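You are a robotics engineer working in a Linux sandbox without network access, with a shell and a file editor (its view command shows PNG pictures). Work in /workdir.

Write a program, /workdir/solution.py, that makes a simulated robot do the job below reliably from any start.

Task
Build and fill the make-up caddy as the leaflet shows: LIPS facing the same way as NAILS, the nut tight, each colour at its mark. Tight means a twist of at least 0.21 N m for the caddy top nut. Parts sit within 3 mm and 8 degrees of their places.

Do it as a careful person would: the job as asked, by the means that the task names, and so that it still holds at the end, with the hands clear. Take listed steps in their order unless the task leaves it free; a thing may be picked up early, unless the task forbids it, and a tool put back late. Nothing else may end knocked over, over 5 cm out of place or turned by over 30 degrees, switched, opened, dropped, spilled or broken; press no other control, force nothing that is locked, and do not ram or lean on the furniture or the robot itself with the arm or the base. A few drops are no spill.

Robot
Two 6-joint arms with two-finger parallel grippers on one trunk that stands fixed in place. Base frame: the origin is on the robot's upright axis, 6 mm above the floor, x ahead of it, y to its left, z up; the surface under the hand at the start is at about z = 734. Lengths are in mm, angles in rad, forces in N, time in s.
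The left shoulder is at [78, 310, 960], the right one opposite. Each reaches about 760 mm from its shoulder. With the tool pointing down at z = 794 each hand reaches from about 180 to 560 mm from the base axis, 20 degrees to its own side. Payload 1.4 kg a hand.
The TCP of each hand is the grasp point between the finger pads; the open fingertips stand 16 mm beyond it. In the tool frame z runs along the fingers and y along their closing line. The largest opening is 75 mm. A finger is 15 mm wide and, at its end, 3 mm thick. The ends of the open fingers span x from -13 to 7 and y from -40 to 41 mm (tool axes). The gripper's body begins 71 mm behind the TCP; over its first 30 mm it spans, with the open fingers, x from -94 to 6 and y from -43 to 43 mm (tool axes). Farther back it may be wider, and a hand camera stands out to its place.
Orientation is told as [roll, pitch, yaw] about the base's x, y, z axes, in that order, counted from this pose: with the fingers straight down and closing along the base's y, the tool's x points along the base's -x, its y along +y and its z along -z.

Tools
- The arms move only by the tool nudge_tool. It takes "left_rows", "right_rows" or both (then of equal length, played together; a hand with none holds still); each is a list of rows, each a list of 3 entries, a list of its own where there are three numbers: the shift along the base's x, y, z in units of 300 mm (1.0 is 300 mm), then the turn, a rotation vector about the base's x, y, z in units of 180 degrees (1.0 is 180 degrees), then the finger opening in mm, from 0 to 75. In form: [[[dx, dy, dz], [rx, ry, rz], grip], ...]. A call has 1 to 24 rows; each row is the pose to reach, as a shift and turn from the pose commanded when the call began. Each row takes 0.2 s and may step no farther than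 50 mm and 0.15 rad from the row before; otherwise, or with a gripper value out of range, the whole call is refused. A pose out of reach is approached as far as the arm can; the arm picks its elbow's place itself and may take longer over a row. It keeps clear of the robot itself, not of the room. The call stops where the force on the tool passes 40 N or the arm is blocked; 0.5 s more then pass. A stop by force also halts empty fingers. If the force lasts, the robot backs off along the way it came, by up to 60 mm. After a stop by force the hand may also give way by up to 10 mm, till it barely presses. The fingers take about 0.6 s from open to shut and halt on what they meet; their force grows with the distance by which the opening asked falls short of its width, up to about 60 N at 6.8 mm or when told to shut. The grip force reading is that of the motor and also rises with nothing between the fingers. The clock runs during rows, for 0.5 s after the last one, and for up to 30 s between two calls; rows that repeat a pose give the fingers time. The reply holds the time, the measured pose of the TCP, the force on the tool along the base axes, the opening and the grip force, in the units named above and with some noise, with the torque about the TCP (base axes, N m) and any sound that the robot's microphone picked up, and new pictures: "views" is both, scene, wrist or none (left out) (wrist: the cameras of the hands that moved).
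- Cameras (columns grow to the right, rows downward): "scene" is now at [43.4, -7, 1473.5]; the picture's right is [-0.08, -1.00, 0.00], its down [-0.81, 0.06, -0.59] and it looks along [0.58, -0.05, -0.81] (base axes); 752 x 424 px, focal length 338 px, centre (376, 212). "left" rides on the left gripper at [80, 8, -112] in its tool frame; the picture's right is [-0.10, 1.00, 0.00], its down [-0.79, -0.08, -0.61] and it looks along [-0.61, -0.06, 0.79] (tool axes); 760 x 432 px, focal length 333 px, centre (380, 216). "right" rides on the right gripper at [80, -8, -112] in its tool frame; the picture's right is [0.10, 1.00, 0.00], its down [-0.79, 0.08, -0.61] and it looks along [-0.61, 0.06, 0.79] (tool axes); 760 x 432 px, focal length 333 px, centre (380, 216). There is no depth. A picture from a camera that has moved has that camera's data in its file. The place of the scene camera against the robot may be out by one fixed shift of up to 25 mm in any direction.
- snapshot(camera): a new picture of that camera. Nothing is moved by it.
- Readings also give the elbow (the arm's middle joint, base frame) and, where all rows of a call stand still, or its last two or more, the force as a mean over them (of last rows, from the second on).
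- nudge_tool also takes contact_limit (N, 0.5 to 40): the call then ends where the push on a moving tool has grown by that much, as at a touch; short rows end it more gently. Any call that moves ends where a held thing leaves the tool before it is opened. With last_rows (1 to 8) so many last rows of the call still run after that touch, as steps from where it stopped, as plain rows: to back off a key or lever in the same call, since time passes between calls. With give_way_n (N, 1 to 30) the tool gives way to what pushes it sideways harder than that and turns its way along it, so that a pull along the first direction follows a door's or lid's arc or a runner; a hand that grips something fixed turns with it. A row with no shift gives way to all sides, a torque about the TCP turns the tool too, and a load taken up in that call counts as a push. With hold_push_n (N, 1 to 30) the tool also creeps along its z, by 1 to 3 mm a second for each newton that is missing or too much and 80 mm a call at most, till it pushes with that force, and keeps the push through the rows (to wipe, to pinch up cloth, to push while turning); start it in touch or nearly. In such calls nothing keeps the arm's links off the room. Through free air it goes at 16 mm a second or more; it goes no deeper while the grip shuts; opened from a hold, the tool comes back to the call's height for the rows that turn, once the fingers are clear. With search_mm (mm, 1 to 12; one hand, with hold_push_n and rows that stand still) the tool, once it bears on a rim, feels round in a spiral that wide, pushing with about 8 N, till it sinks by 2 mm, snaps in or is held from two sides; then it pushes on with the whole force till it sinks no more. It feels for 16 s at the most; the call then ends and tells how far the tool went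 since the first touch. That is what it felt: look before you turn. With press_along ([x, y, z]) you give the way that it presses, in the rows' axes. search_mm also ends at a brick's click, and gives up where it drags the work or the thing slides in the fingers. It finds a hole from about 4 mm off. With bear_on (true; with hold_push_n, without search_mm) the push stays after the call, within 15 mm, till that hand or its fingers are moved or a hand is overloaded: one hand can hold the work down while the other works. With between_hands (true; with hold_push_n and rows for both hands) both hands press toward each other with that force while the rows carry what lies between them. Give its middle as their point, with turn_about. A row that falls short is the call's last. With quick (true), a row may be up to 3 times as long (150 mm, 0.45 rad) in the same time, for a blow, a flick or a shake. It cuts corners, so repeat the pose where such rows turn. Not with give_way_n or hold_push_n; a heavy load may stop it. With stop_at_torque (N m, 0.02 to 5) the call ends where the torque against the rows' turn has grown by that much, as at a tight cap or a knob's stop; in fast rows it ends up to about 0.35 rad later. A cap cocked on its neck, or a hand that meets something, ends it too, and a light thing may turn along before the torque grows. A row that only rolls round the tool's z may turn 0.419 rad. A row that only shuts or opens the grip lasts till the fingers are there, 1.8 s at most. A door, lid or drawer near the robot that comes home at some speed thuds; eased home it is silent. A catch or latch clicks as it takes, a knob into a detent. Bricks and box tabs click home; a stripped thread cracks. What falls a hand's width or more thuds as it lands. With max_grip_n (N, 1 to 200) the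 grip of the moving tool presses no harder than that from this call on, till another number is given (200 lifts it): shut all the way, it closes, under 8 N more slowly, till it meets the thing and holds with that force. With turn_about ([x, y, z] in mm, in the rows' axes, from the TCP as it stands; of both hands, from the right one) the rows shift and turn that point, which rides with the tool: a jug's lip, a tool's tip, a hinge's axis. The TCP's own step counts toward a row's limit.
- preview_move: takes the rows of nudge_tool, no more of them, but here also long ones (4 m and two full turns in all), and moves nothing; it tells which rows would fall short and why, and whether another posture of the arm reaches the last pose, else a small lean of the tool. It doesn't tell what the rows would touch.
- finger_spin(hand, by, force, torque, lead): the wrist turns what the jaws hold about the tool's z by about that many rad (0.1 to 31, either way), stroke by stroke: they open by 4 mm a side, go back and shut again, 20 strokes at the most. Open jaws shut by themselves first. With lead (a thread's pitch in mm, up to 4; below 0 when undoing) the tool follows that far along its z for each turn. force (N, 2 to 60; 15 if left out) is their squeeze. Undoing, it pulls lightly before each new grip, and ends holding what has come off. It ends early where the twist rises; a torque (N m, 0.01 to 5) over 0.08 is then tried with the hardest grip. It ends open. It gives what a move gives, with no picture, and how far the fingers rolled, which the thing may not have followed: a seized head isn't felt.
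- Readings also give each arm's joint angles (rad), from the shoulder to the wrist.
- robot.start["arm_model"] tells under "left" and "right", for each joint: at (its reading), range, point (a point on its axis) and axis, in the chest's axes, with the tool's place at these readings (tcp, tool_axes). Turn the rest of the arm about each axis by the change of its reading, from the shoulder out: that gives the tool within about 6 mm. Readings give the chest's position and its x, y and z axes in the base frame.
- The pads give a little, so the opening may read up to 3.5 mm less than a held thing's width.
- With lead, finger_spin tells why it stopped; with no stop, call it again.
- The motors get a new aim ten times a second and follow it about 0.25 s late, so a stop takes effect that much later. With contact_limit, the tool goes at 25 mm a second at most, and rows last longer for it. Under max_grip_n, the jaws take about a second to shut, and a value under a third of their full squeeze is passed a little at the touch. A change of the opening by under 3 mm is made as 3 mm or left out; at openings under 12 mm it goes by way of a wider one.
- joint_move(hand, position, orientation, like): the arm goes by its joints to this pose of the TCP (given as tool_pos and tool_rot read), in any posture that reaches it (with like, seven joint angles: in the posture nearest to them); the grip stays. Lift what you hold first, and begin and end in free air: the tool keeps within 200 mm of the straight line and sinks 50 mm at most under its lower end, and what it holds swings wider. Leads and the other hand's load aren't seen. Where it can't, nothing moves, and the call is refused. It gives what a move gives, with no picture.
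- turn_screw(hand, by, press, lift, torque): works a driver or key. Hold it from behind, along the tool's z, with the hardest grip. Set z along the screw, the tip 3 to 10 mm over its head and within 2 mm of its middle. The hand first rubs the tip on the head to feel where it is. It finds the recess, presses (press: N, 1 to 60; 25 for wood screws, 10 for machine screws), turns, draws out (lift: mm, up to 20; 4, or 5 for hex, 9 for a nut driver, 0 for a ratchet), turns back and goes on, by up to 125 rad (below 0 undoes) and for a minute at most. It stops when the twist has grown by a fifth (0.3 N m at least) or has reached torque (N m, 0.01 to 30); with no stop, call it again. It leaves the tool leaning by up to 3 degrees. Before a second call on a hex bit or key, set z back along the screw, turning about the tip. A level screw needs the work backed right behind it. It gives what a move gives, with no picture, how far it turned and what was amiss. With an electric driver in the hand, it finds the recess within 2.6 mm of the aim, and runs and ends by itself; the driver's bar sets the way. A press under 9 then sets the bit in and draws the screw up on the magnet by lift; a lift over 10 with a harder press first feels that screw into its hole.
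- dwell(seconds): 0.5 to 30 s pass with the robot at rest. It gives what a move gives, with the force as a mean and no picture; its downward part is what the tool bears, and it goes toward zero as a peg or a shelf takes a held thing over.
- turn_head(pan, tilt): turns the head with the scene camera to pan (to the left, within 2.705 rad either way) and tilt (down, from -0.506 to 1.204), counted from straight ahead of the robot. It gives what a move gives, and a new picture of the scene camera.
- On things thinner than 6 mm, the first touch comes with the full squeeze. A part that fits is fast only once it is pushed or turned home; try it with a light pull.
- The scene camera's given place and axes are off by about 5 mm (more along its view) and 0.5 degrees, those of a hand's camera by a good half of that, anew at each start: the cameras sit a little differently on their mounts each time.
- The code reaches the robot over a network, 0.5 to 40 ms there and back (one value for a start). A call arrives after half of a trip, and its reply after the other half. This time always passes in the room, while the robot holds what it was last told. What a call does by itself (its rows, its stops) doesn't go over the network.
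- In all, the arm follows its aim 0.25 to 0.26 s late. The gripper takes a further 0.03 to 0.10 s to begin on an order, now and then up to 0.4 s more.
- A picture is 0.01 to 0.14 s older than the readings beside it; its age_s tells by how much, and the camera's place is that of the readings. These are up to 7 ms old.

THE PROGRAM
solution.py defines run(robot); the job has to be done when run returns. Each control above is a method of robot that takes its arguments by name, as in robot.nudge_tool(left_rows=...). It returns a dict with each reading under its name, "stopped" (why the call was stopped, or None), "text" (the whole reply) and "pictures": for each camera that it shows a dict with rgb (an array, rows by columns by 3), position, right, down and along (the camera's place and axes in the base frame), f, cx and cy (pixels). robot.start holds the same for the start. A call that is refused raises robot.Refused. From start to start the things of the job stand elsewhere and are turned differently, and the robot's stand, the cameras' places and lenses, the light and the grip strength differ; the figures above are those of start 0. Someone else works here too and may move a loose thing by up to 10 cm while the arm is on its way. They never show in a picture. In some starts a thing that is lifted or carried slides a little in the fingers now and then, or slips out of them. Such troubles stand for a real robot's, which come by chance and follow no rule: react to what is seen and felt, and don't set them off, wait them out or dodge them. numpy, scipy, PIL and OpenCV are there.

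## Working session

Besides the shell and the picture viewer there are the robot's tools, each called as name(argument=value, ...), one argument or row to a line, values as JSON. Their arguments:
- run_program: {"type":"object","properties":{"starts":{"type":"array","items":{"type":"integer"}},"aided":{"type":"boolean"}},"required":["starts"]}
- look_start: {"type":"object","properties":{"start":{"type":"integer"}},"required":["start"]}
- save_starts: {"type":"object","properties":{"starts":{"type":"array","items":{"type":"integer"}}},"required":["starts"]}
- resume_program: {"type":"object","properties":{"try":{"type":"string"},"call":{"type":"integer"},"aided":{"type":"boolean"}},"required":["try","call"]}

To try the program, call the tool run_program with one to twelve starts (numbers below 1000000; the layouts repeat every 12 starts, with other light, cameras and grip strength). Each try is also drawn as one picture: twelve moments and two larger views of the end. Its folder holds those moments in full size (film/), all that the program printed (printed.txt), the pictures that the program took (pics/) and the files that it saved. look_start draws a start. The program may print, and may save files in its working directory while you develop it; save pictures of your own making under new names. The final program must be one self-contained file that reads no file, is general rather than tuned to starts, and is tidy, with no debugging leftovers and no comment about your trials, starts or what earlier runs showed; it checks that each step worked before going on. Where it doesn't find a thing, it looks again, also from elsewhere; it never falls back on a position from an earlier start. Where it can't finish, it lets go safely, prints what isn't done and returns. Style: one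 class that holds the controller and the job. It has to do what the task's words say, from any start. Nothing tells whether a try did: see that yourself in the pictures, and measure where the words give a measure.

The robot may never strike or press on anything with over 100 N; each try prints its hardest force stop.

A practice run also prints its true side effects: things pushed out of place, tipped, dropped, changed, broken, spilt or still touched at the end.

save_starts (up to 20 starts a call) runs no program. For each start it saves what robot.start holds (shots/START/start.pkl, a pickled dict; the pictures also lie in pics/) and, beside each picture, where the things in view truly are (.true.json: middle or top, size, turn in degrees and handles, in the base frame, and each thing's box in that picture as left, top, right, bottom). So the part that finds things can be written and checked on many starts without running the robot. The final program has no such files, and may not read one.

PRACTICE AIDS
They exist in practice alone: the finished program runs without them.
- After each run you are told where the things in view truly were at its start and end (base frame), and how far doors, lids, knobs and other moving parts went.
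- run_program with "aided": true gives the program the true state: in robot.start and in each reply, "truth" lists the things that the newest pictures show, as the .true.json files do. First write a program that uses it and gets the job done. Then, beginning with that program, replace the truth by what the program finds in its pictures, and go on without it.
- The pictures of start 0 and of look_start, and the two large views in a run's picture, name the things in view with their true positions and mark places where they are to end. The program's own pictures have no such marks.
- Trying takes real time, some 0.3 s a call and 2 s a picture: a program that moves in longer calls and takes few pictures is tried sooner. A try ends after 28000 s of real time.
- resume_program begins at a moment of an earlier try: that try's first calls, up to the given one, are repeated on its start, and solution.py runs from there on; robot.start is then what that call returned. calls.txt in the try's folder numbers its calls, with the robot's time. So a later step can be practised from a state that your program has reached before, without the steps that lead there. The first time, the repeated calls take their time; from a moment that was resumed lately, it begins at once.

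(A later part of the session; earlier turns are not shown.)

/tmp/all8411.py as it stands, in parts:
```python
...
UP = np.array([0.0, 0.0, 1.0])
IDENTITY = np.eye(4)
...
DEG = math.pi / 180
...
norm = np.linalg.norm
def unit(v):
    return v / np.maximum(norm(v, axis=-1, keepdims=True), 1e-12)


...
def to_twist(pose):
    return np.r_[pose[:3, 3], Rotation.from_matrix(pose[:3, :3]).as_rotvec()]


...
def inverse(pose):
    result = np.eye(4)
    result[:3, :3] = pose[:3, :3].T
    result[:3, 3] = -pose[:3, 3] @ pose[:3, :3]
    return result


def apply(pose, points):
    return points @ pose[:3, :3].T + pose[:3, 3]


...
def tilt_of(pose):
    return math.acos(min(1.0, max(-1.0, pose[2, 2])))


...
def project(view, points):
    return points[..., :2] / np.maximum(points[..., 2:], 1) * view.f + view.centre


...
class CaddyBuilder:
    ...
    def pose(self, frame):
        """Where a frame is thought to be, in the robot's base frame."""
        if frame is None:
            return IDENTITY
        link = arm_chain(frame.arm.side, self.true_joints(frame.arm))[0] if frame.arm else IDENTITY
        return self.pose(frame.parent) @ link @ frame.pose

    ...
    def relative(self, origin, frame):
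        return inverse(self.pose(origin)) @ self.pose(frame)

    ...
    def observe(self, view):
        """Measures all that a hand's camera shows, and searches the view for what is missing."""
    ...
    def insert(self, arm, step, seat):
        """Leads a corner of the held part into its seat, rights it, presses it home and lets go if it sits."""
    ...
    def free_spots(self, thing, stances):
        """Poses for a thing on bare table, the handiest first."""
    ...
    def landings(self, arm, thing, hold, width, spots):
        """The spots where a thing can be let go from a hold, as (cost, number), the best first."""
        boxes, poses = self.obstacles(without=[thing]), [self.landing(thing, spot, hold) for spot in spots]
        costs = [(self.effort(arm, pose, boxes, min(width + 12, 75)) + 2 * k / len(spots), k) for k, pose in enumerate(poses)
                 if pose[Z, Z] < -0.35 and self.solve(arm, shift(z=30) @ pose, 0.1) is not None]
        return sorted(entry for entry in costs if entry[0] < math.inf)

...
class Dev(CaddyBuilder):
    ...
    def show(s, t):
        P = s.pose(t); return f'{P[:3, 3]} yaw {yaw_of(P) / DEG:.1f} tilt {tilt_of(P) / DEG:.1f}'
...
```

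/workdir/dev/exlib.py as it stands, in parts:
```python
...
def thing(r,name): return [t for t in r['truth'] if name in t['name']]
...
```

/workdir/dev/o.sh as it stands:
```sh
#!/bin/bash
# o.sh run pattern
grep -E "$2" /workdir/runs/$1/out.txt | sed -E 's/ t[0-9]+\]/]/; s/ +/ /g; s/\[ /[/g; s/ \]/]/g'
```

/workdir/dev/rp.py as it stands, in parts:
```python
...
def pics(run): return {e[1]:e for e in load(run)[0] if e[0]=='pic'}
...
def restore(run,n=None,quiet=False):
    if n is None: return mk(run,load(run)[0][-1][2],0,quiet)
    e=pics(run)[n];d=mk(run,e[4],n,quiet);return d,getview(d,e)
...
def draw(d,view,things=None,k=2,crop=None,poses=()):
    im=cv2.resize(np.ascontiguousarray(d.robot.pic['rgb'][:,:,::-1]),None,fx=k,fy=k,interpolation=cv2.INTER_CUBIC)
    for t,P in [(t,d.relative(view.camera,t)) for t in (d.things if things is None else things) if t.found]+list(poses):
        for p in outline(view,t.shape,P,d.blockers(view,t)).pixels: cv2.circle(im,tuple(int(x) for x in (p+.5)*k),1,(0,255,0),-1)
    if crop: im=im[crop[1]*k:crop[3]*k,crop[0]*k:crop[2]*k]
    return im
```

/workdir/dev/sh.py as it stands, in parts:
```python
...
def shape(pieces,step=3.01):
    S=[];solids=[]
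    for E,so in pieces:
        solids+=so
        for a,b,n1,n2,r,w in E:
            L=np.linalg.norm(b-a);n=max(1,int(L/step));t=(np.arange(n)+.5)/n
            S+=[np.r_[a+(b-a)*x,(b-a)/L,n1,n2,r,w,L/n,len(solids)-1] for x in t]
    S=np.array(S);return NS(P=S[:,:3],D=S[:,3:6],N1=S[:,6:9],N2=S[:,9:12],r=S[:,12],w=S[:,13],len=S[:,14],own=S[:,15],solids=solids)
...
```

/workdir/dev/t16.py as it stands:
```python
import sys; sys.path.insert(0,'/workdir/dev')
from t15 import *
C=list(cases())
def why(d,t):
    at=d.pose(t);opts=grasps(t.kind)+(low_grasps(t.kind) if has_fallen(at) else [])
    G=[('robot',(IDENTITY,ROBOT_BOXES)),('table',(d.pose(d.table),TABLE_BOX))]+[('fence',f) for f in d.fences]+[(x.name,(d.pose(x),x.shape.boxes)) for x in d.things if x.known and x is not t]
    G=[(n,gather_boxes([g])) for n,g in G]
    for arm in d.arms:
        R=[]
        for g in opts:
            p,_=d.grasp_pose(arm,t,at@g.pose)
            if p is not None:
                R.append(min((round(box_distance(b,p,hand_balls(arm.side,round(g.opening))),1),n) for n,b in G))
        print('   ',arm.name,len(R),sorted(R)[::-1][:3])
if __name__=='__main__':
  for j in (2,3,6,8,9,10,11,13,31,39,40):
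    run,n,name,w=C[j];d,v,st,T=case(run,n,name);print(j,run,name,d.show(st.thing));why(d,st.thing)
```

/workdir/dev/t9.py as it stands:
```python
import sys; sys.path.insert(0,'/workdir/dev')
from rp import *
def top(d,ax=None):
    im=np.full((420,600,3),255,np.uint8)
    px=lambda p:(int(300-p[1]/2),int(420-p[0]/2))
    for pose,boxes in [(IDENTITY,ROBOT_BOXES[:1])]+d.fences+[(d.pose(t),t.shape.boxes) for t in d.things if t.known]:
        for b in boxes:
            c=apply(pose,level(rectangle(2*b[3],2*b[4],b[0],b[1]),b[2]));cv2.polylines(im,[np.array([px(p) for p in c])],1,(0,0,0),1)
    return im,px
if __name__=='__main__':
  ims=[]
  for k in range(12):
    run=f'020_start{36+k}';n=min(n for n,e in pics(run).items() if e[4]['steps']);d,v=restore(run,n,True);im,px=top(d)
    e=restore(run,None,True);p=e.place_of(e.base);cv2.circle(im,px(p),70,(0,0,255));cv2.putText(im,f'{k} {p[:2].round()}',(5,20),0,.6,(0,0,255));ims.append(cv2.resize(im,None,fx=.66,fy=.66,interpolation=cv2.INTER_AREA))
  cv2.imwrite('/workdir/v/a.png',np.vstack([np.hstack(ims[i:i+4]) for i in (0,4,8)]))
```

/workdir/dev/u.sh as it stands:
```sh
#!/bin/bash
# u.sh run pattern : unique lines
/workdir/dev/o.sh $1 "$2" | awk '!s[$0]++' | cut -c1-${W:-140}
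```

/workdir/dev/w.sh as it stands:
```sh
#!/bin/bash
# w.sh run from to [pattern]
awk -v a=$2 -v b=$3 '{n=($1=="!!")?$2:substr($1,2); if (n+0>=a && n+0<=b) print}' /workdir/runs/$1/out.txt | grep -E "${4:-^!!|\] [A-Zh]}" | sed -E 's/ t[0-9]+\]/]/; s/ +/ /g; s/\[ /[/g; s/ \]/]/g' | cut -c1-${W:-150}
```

View /workdir/v/a.png

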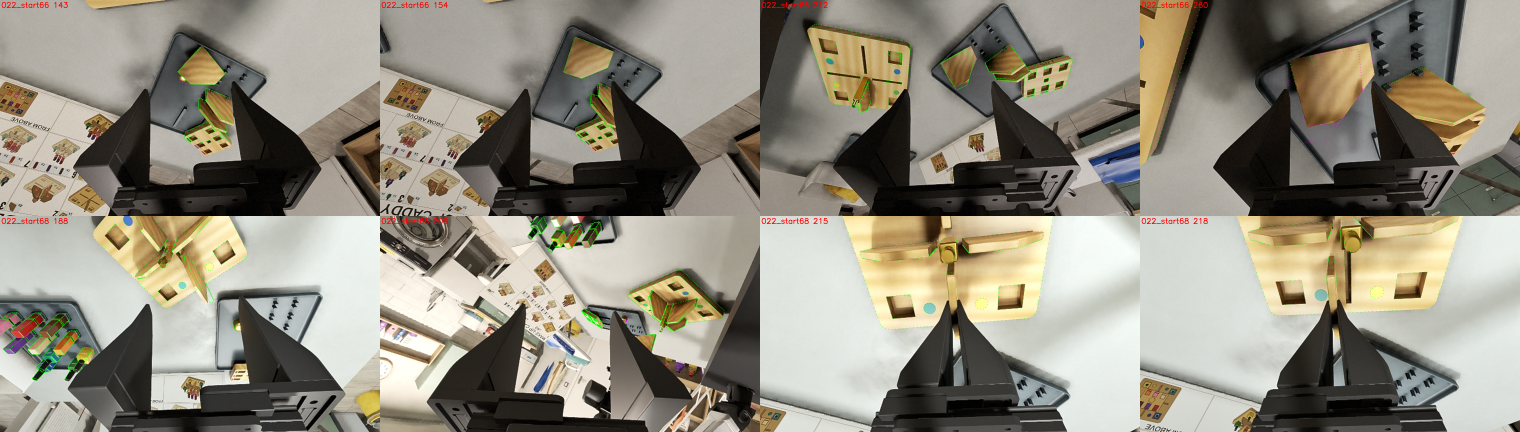

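```bash
cd /workdir; cat > /tmp/a.py <<'E'
import sys; sys.path.insert(0,'/workdir/dev')
from t16 import *
from t9 import top
run='022_start68';ims=[]
for n in (186,188,190,209,212):
    d,v=restore(run,n,True);d.observe(v);t=d.dividers[3];T=pics(run)[n][5];T=T['things'] if isinstance(T,dict) else T
    c=apply(d.pose(t),t.shape.centre);x=min([x for x in T if 'divider' in x['name']],key=lambda x:norm(x['centre']-c))
    print(n,d.show(t),round(t.fit.quality,2),round(t.fit.share,2),t.sightings,round(unit(apply(t.fit.pose,45*UP))@t.fit.pose[:3,1],2),{k:x[k] for k in x if k in('centre','yaw','tilt','turn','yaw_deg')})
    p=project(v,apply(d.relative(v.camera,t),t.shape.centre));x=int(np.clip(p[0]-75,0,610));y=int(np.clip(p[1]-75,0,282));ims.append(draw(d,v,[t],2,(x,y,x+150,y+150)))
cv2.imwrite('/workdir/v/a.png',np.hstack(ims))
d=restore(run,None,True);t=d.dividers[3];a=d.arms[0];S=d.free_spots(t,[IDENTITY]);print(len(S),[s[:2,3].round() for s in S[::18]],to_twist(t.pose@a.grasp.pose),a.droop*1e3,len(d.landings(a,t,inverse(t.pose),a.gap,S)),[d.show(x) for x in d.trays+[d.base]])
E
python3 /tmp/a.py
```

```text
186 [350.3  36.4 759.6] yaw -147.4 tilt 10.1 0.85 1.0 1 0.27 {'centre': [350.0, 33.0, 793.0], 'yaw': 112.0, 'tilt': 90}
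188 [350.3  36.1 759.6] yaw -147.5 tilt 10.0 0.58 1.0 1 0.07 {'centre': [350.0, 33.0, 793.0], 'yaw': 112.0, 'tilt': 90}
190 [349.8  36.8 760.3] yaw -148.3 tilt 9.7 0.81 1.0 2 0.24 {'centre': [350.0, 33.0, 793.0], 'yaw': 112.0, 'tilt': 90}
209 [342.9  17.8 869.6] yaw 33.6 tilt 2.4 0.88 0.42 3 0.64 {'centre': [349.0, 20.0, 907.0], 'yaw': -147.0, 'tilt': 85}
212 [345.6  18.7 799.7] yaw 34.8 tilt 3.4 0.73 0.65 3 0.59 {'centre': [355.0, 23.0, 836.0], 'yaw': 30.0, 'tilt': 91}
360 [array([ 451., -169.]), array([ 481., -169.]), array([ 481., -139.]), array([ 421., -199.]), array([ 361., -229.]), array([ 511., -169.]), array([ 421., -169.]), array([ 331., -259.]), array([ 301., -229.]), array([ 331., -319.]), array([541., -79.]), array([ 301., -289.]), array([ 571., -169.]), array([ 361., -349.]), array([ 511., -199.]), array([541.,  11.]), array([ 601., -169.]), array([571.,  11.]), array([601.,  11.]), array([511., -19.])] [10.6  0.8  6.3  0.  -0.1 -0. ] [ 0.3 -4.6 -7.1  2.9 -0.2  2. ] 0 ['[555.1 201.2 734.3] yaw 92.7 tilt 0.0', '[ 562.6 -379.   734.3] yaw 89.1 tilt 0.0', '[301.9  -8.  734.1] yaw 124.9 tilt 0.1']
```

View /workdir/v/a.png

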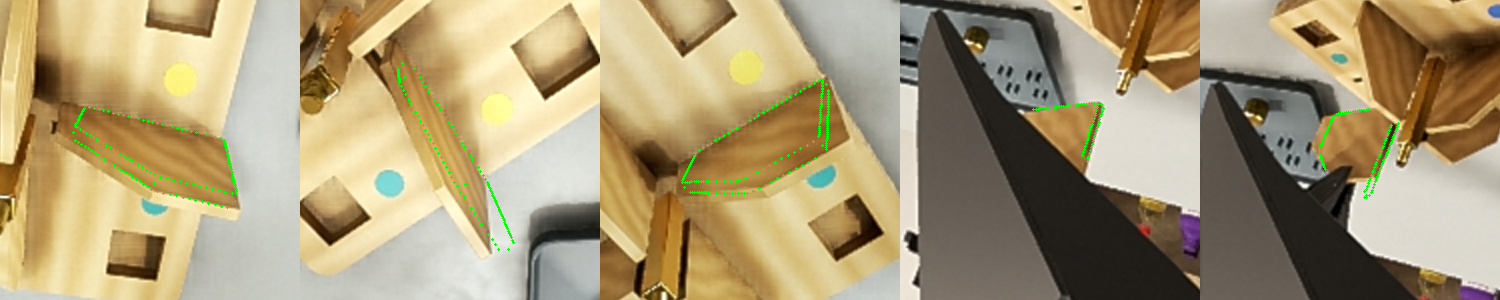

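```bash
cd /workdir; cat > dev/t18.py <<'E'
"""t18.py run thingexpr n.. : crops + truth"""
import sys; sys.path.insert(0,'/workdir/dev')
from t16 import *
def crops(run,name,N):
  ims=[]
  for n in N:
    n=min(pics(run),key=lambda k:abs(k-n));d,v=restore(run,n,True);d.observe(v);t=[s.thing for s in d.steps if not s.done and name in s.thing.name][0];T=pics(run)[n][5] or [];T=T['things'] if isinstance(T,dict) else T
    c=apply(d.pose(t),t.shape.centre);x=min([x for x in T if t.kind in x['name']],key=lambda x:norm(x['centre']-c),default={})
    print(n,t.found,c.round(),round(tilt_of(d.pose(t))/DEG),t.fit and (round(float(t.fit.quality),2),round(float(t.fit.share),2)),t.sightings,[x[k] for k in x if k in('centre','tilt')])
    p=project(v,apply(inverse(d.pose(v.camera)),c));x=int(np.clip(p[0]-100,0,560));y=int(np.clip(p[1]-100,0,232));ims.append(cv2.resize(draw(d,v,[t],2,(x,y,x+200,y+200)),(300,300),interpolation=cv2.INTER_AREA))
  return ims
def sheet(ims,c=5):
    while len(ims)%c: ims.append(0*ims[0])
    cv2.imwrite('/workdir/v/a.png',np.vstack([np.hstack(ims[i:i+c]) for i in range(0,len(ims),c)]))
if __name__=='__main__': sheet(crops(sys.argv[1],sys.argv[2],map(int,sys.argv[3:])))
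E
P='^!!|DROP|LOST|RESTAGE |SETDOWN|SETBACK|GAVEUP|DRAG|TOOK False|INSERTED.*False|SITS.*False'; W=110 dev/w.sh 022_start66 900 1100 "$P|hunt nut True" | uniq | head -16;  W=110 dev/u.sh 022_start71 "$P" | grep -v -E 'thud|torque' | tail -22; python3 - <<'E'
import sys; sys.path.insert(0,'/workdir/dev')
from t18 import *
sheet(crops('022_start66','divider',(186,204,248,250,260))+crops('022_start66','nut',(985,987)))
E
```

```text
[969] hunt nut True 0.7 [283.6 -45.3 786.5] yaw -175.1 tilt 179.4
[985] hunt nut True 0.74 [258. -38.2 776.8] yaw -156.1 tilt 90.3
[987] RESTAGE nut 0
[987] LOST nut [258.8 -39.3 774.5] yaw -163.4 tilt 90.3
[987] SETBACK nut it cannot be taken where it seems to be ['dislodge']
[995] hunt nut True 0.58 [294.2 -72.4 763.4] yaw 17.4 tilt 0.4
[1001] RESTAGE nut 0
[1001] LOST nut [291.5 -68.2 762.2] yaw 8.6 tilt 0.4
[1001] SETBACK nut it cannot be taken where it seems to be ['dislodge']
[1006] hunt nut True 0.65 [297.7 -69.3 786.2] yaw 172.7 tilt 179.5
[1008] RESTAGE nut 0
[1008] LOST nut [294.3 -72.8 759.3] yaw 172.9 tilt 5.8
[1008] SETBACK nut it cannot be taken where it seems to be ['dislodge']
[1011] hunt nut True 0.79 [428.2 -27.8 773.2] yaw 113.1 tilt 89.3
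[1017] hunt nut True 0.63 [295.1 -58.8 775.5] yaw -42.7 tilt 89.9
[1025] RESTAGE nut 0
[1356] LOST purple lipstick [246.4 -94.3 742.8] yaw 134.4 tilt 89.3
[1356] SETBACK purple lipstick it cannot be taken where it seems to be ['dislodge']
[1361] RESTAGE purple lipstick 0
[1361] LOST purple lipstick [248.2 -96.4 748.7] yaw 49.6 tilt 94.6
[1361] SETBACK purple lipstick it cannot be taken where it seems to be ['dislodge']
[1373] TOOK False 39.9 [0.4 0.2 2.3 1. 0.8 -1.7]
[1378] RESTAGE purple lipstick 0
[1378] DRAG purple lipstick [238.4 -95.9 736.1] yaw 26.3 tilt 21.7 [-0. -35.] 30
[1384] LOST purple lipstick [238.4 -95.9 736.1] yaw 26.3 tilt 21.7
[1391] RESTAGE purple lipstick 0
[1391] DRAG purple lipstick [213.2 -113.1 734.5] yaw 30.3 tilt 12.6 [30.3 -17.5] 30
[1397] LOST purple lipstick [213.2 -113.1 734.5] yaw 30.3 tilt 12.6
[1400] RESTAGE purple lipstick 0
[1400] LOST purple lipstick [199.1 -124.2 742.5] yaw 18.8 tilt 86.6
[1400] SETBACK purple lipstick it cannot be taken where it seems to be ['dislodge']
[1405] RESTAGE purple lipstick 0
[1405] LOST purple lipstick [245.7 -97.7 763.5] yaw 62.5 tilt 95.1
[1405] SETBACK purple lipstick it cannot be taken where it seems to be ['dislodge']
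[1405] GAVEUP purple lipstick
[1600] RESTAGE beige lipstick 0
[1600] LOST beige lipstick [285.8 -36.5 766.6] yaw -160.6 tilt 88.0
[1600] SETBACK beige lipstick it cannot be taken where it seems to be ['dislodge']
186 False [477. 203. 765.] 89 (0.65, 0.99) 2 [[482.0, 214.0, 765.0], 90]
204 True [478. 203. 758.] 79 (0.7, 0.8) 0 [[482.0, 214.0, 765.0], 90]
248 True [471. 198. 782.] 50 (0.86, 0.93) 1 [[482.0, 214.0, 765.0], 90]
250 True [473. 197. 781.] 48 (0.85, 0.94) 2 [[482.0, 214.0, 765.0], 90]
260 True [473. 197. 781.] 48 (0.38, 0.73) 2 [[482.0, 214.0, 765.0], 90]
985 True [272. -31. 777.] 90 (0.74, 0.84) 1 []
987 True [273. -32. 774.] 90 (0.59, 0.56) 1 []
```

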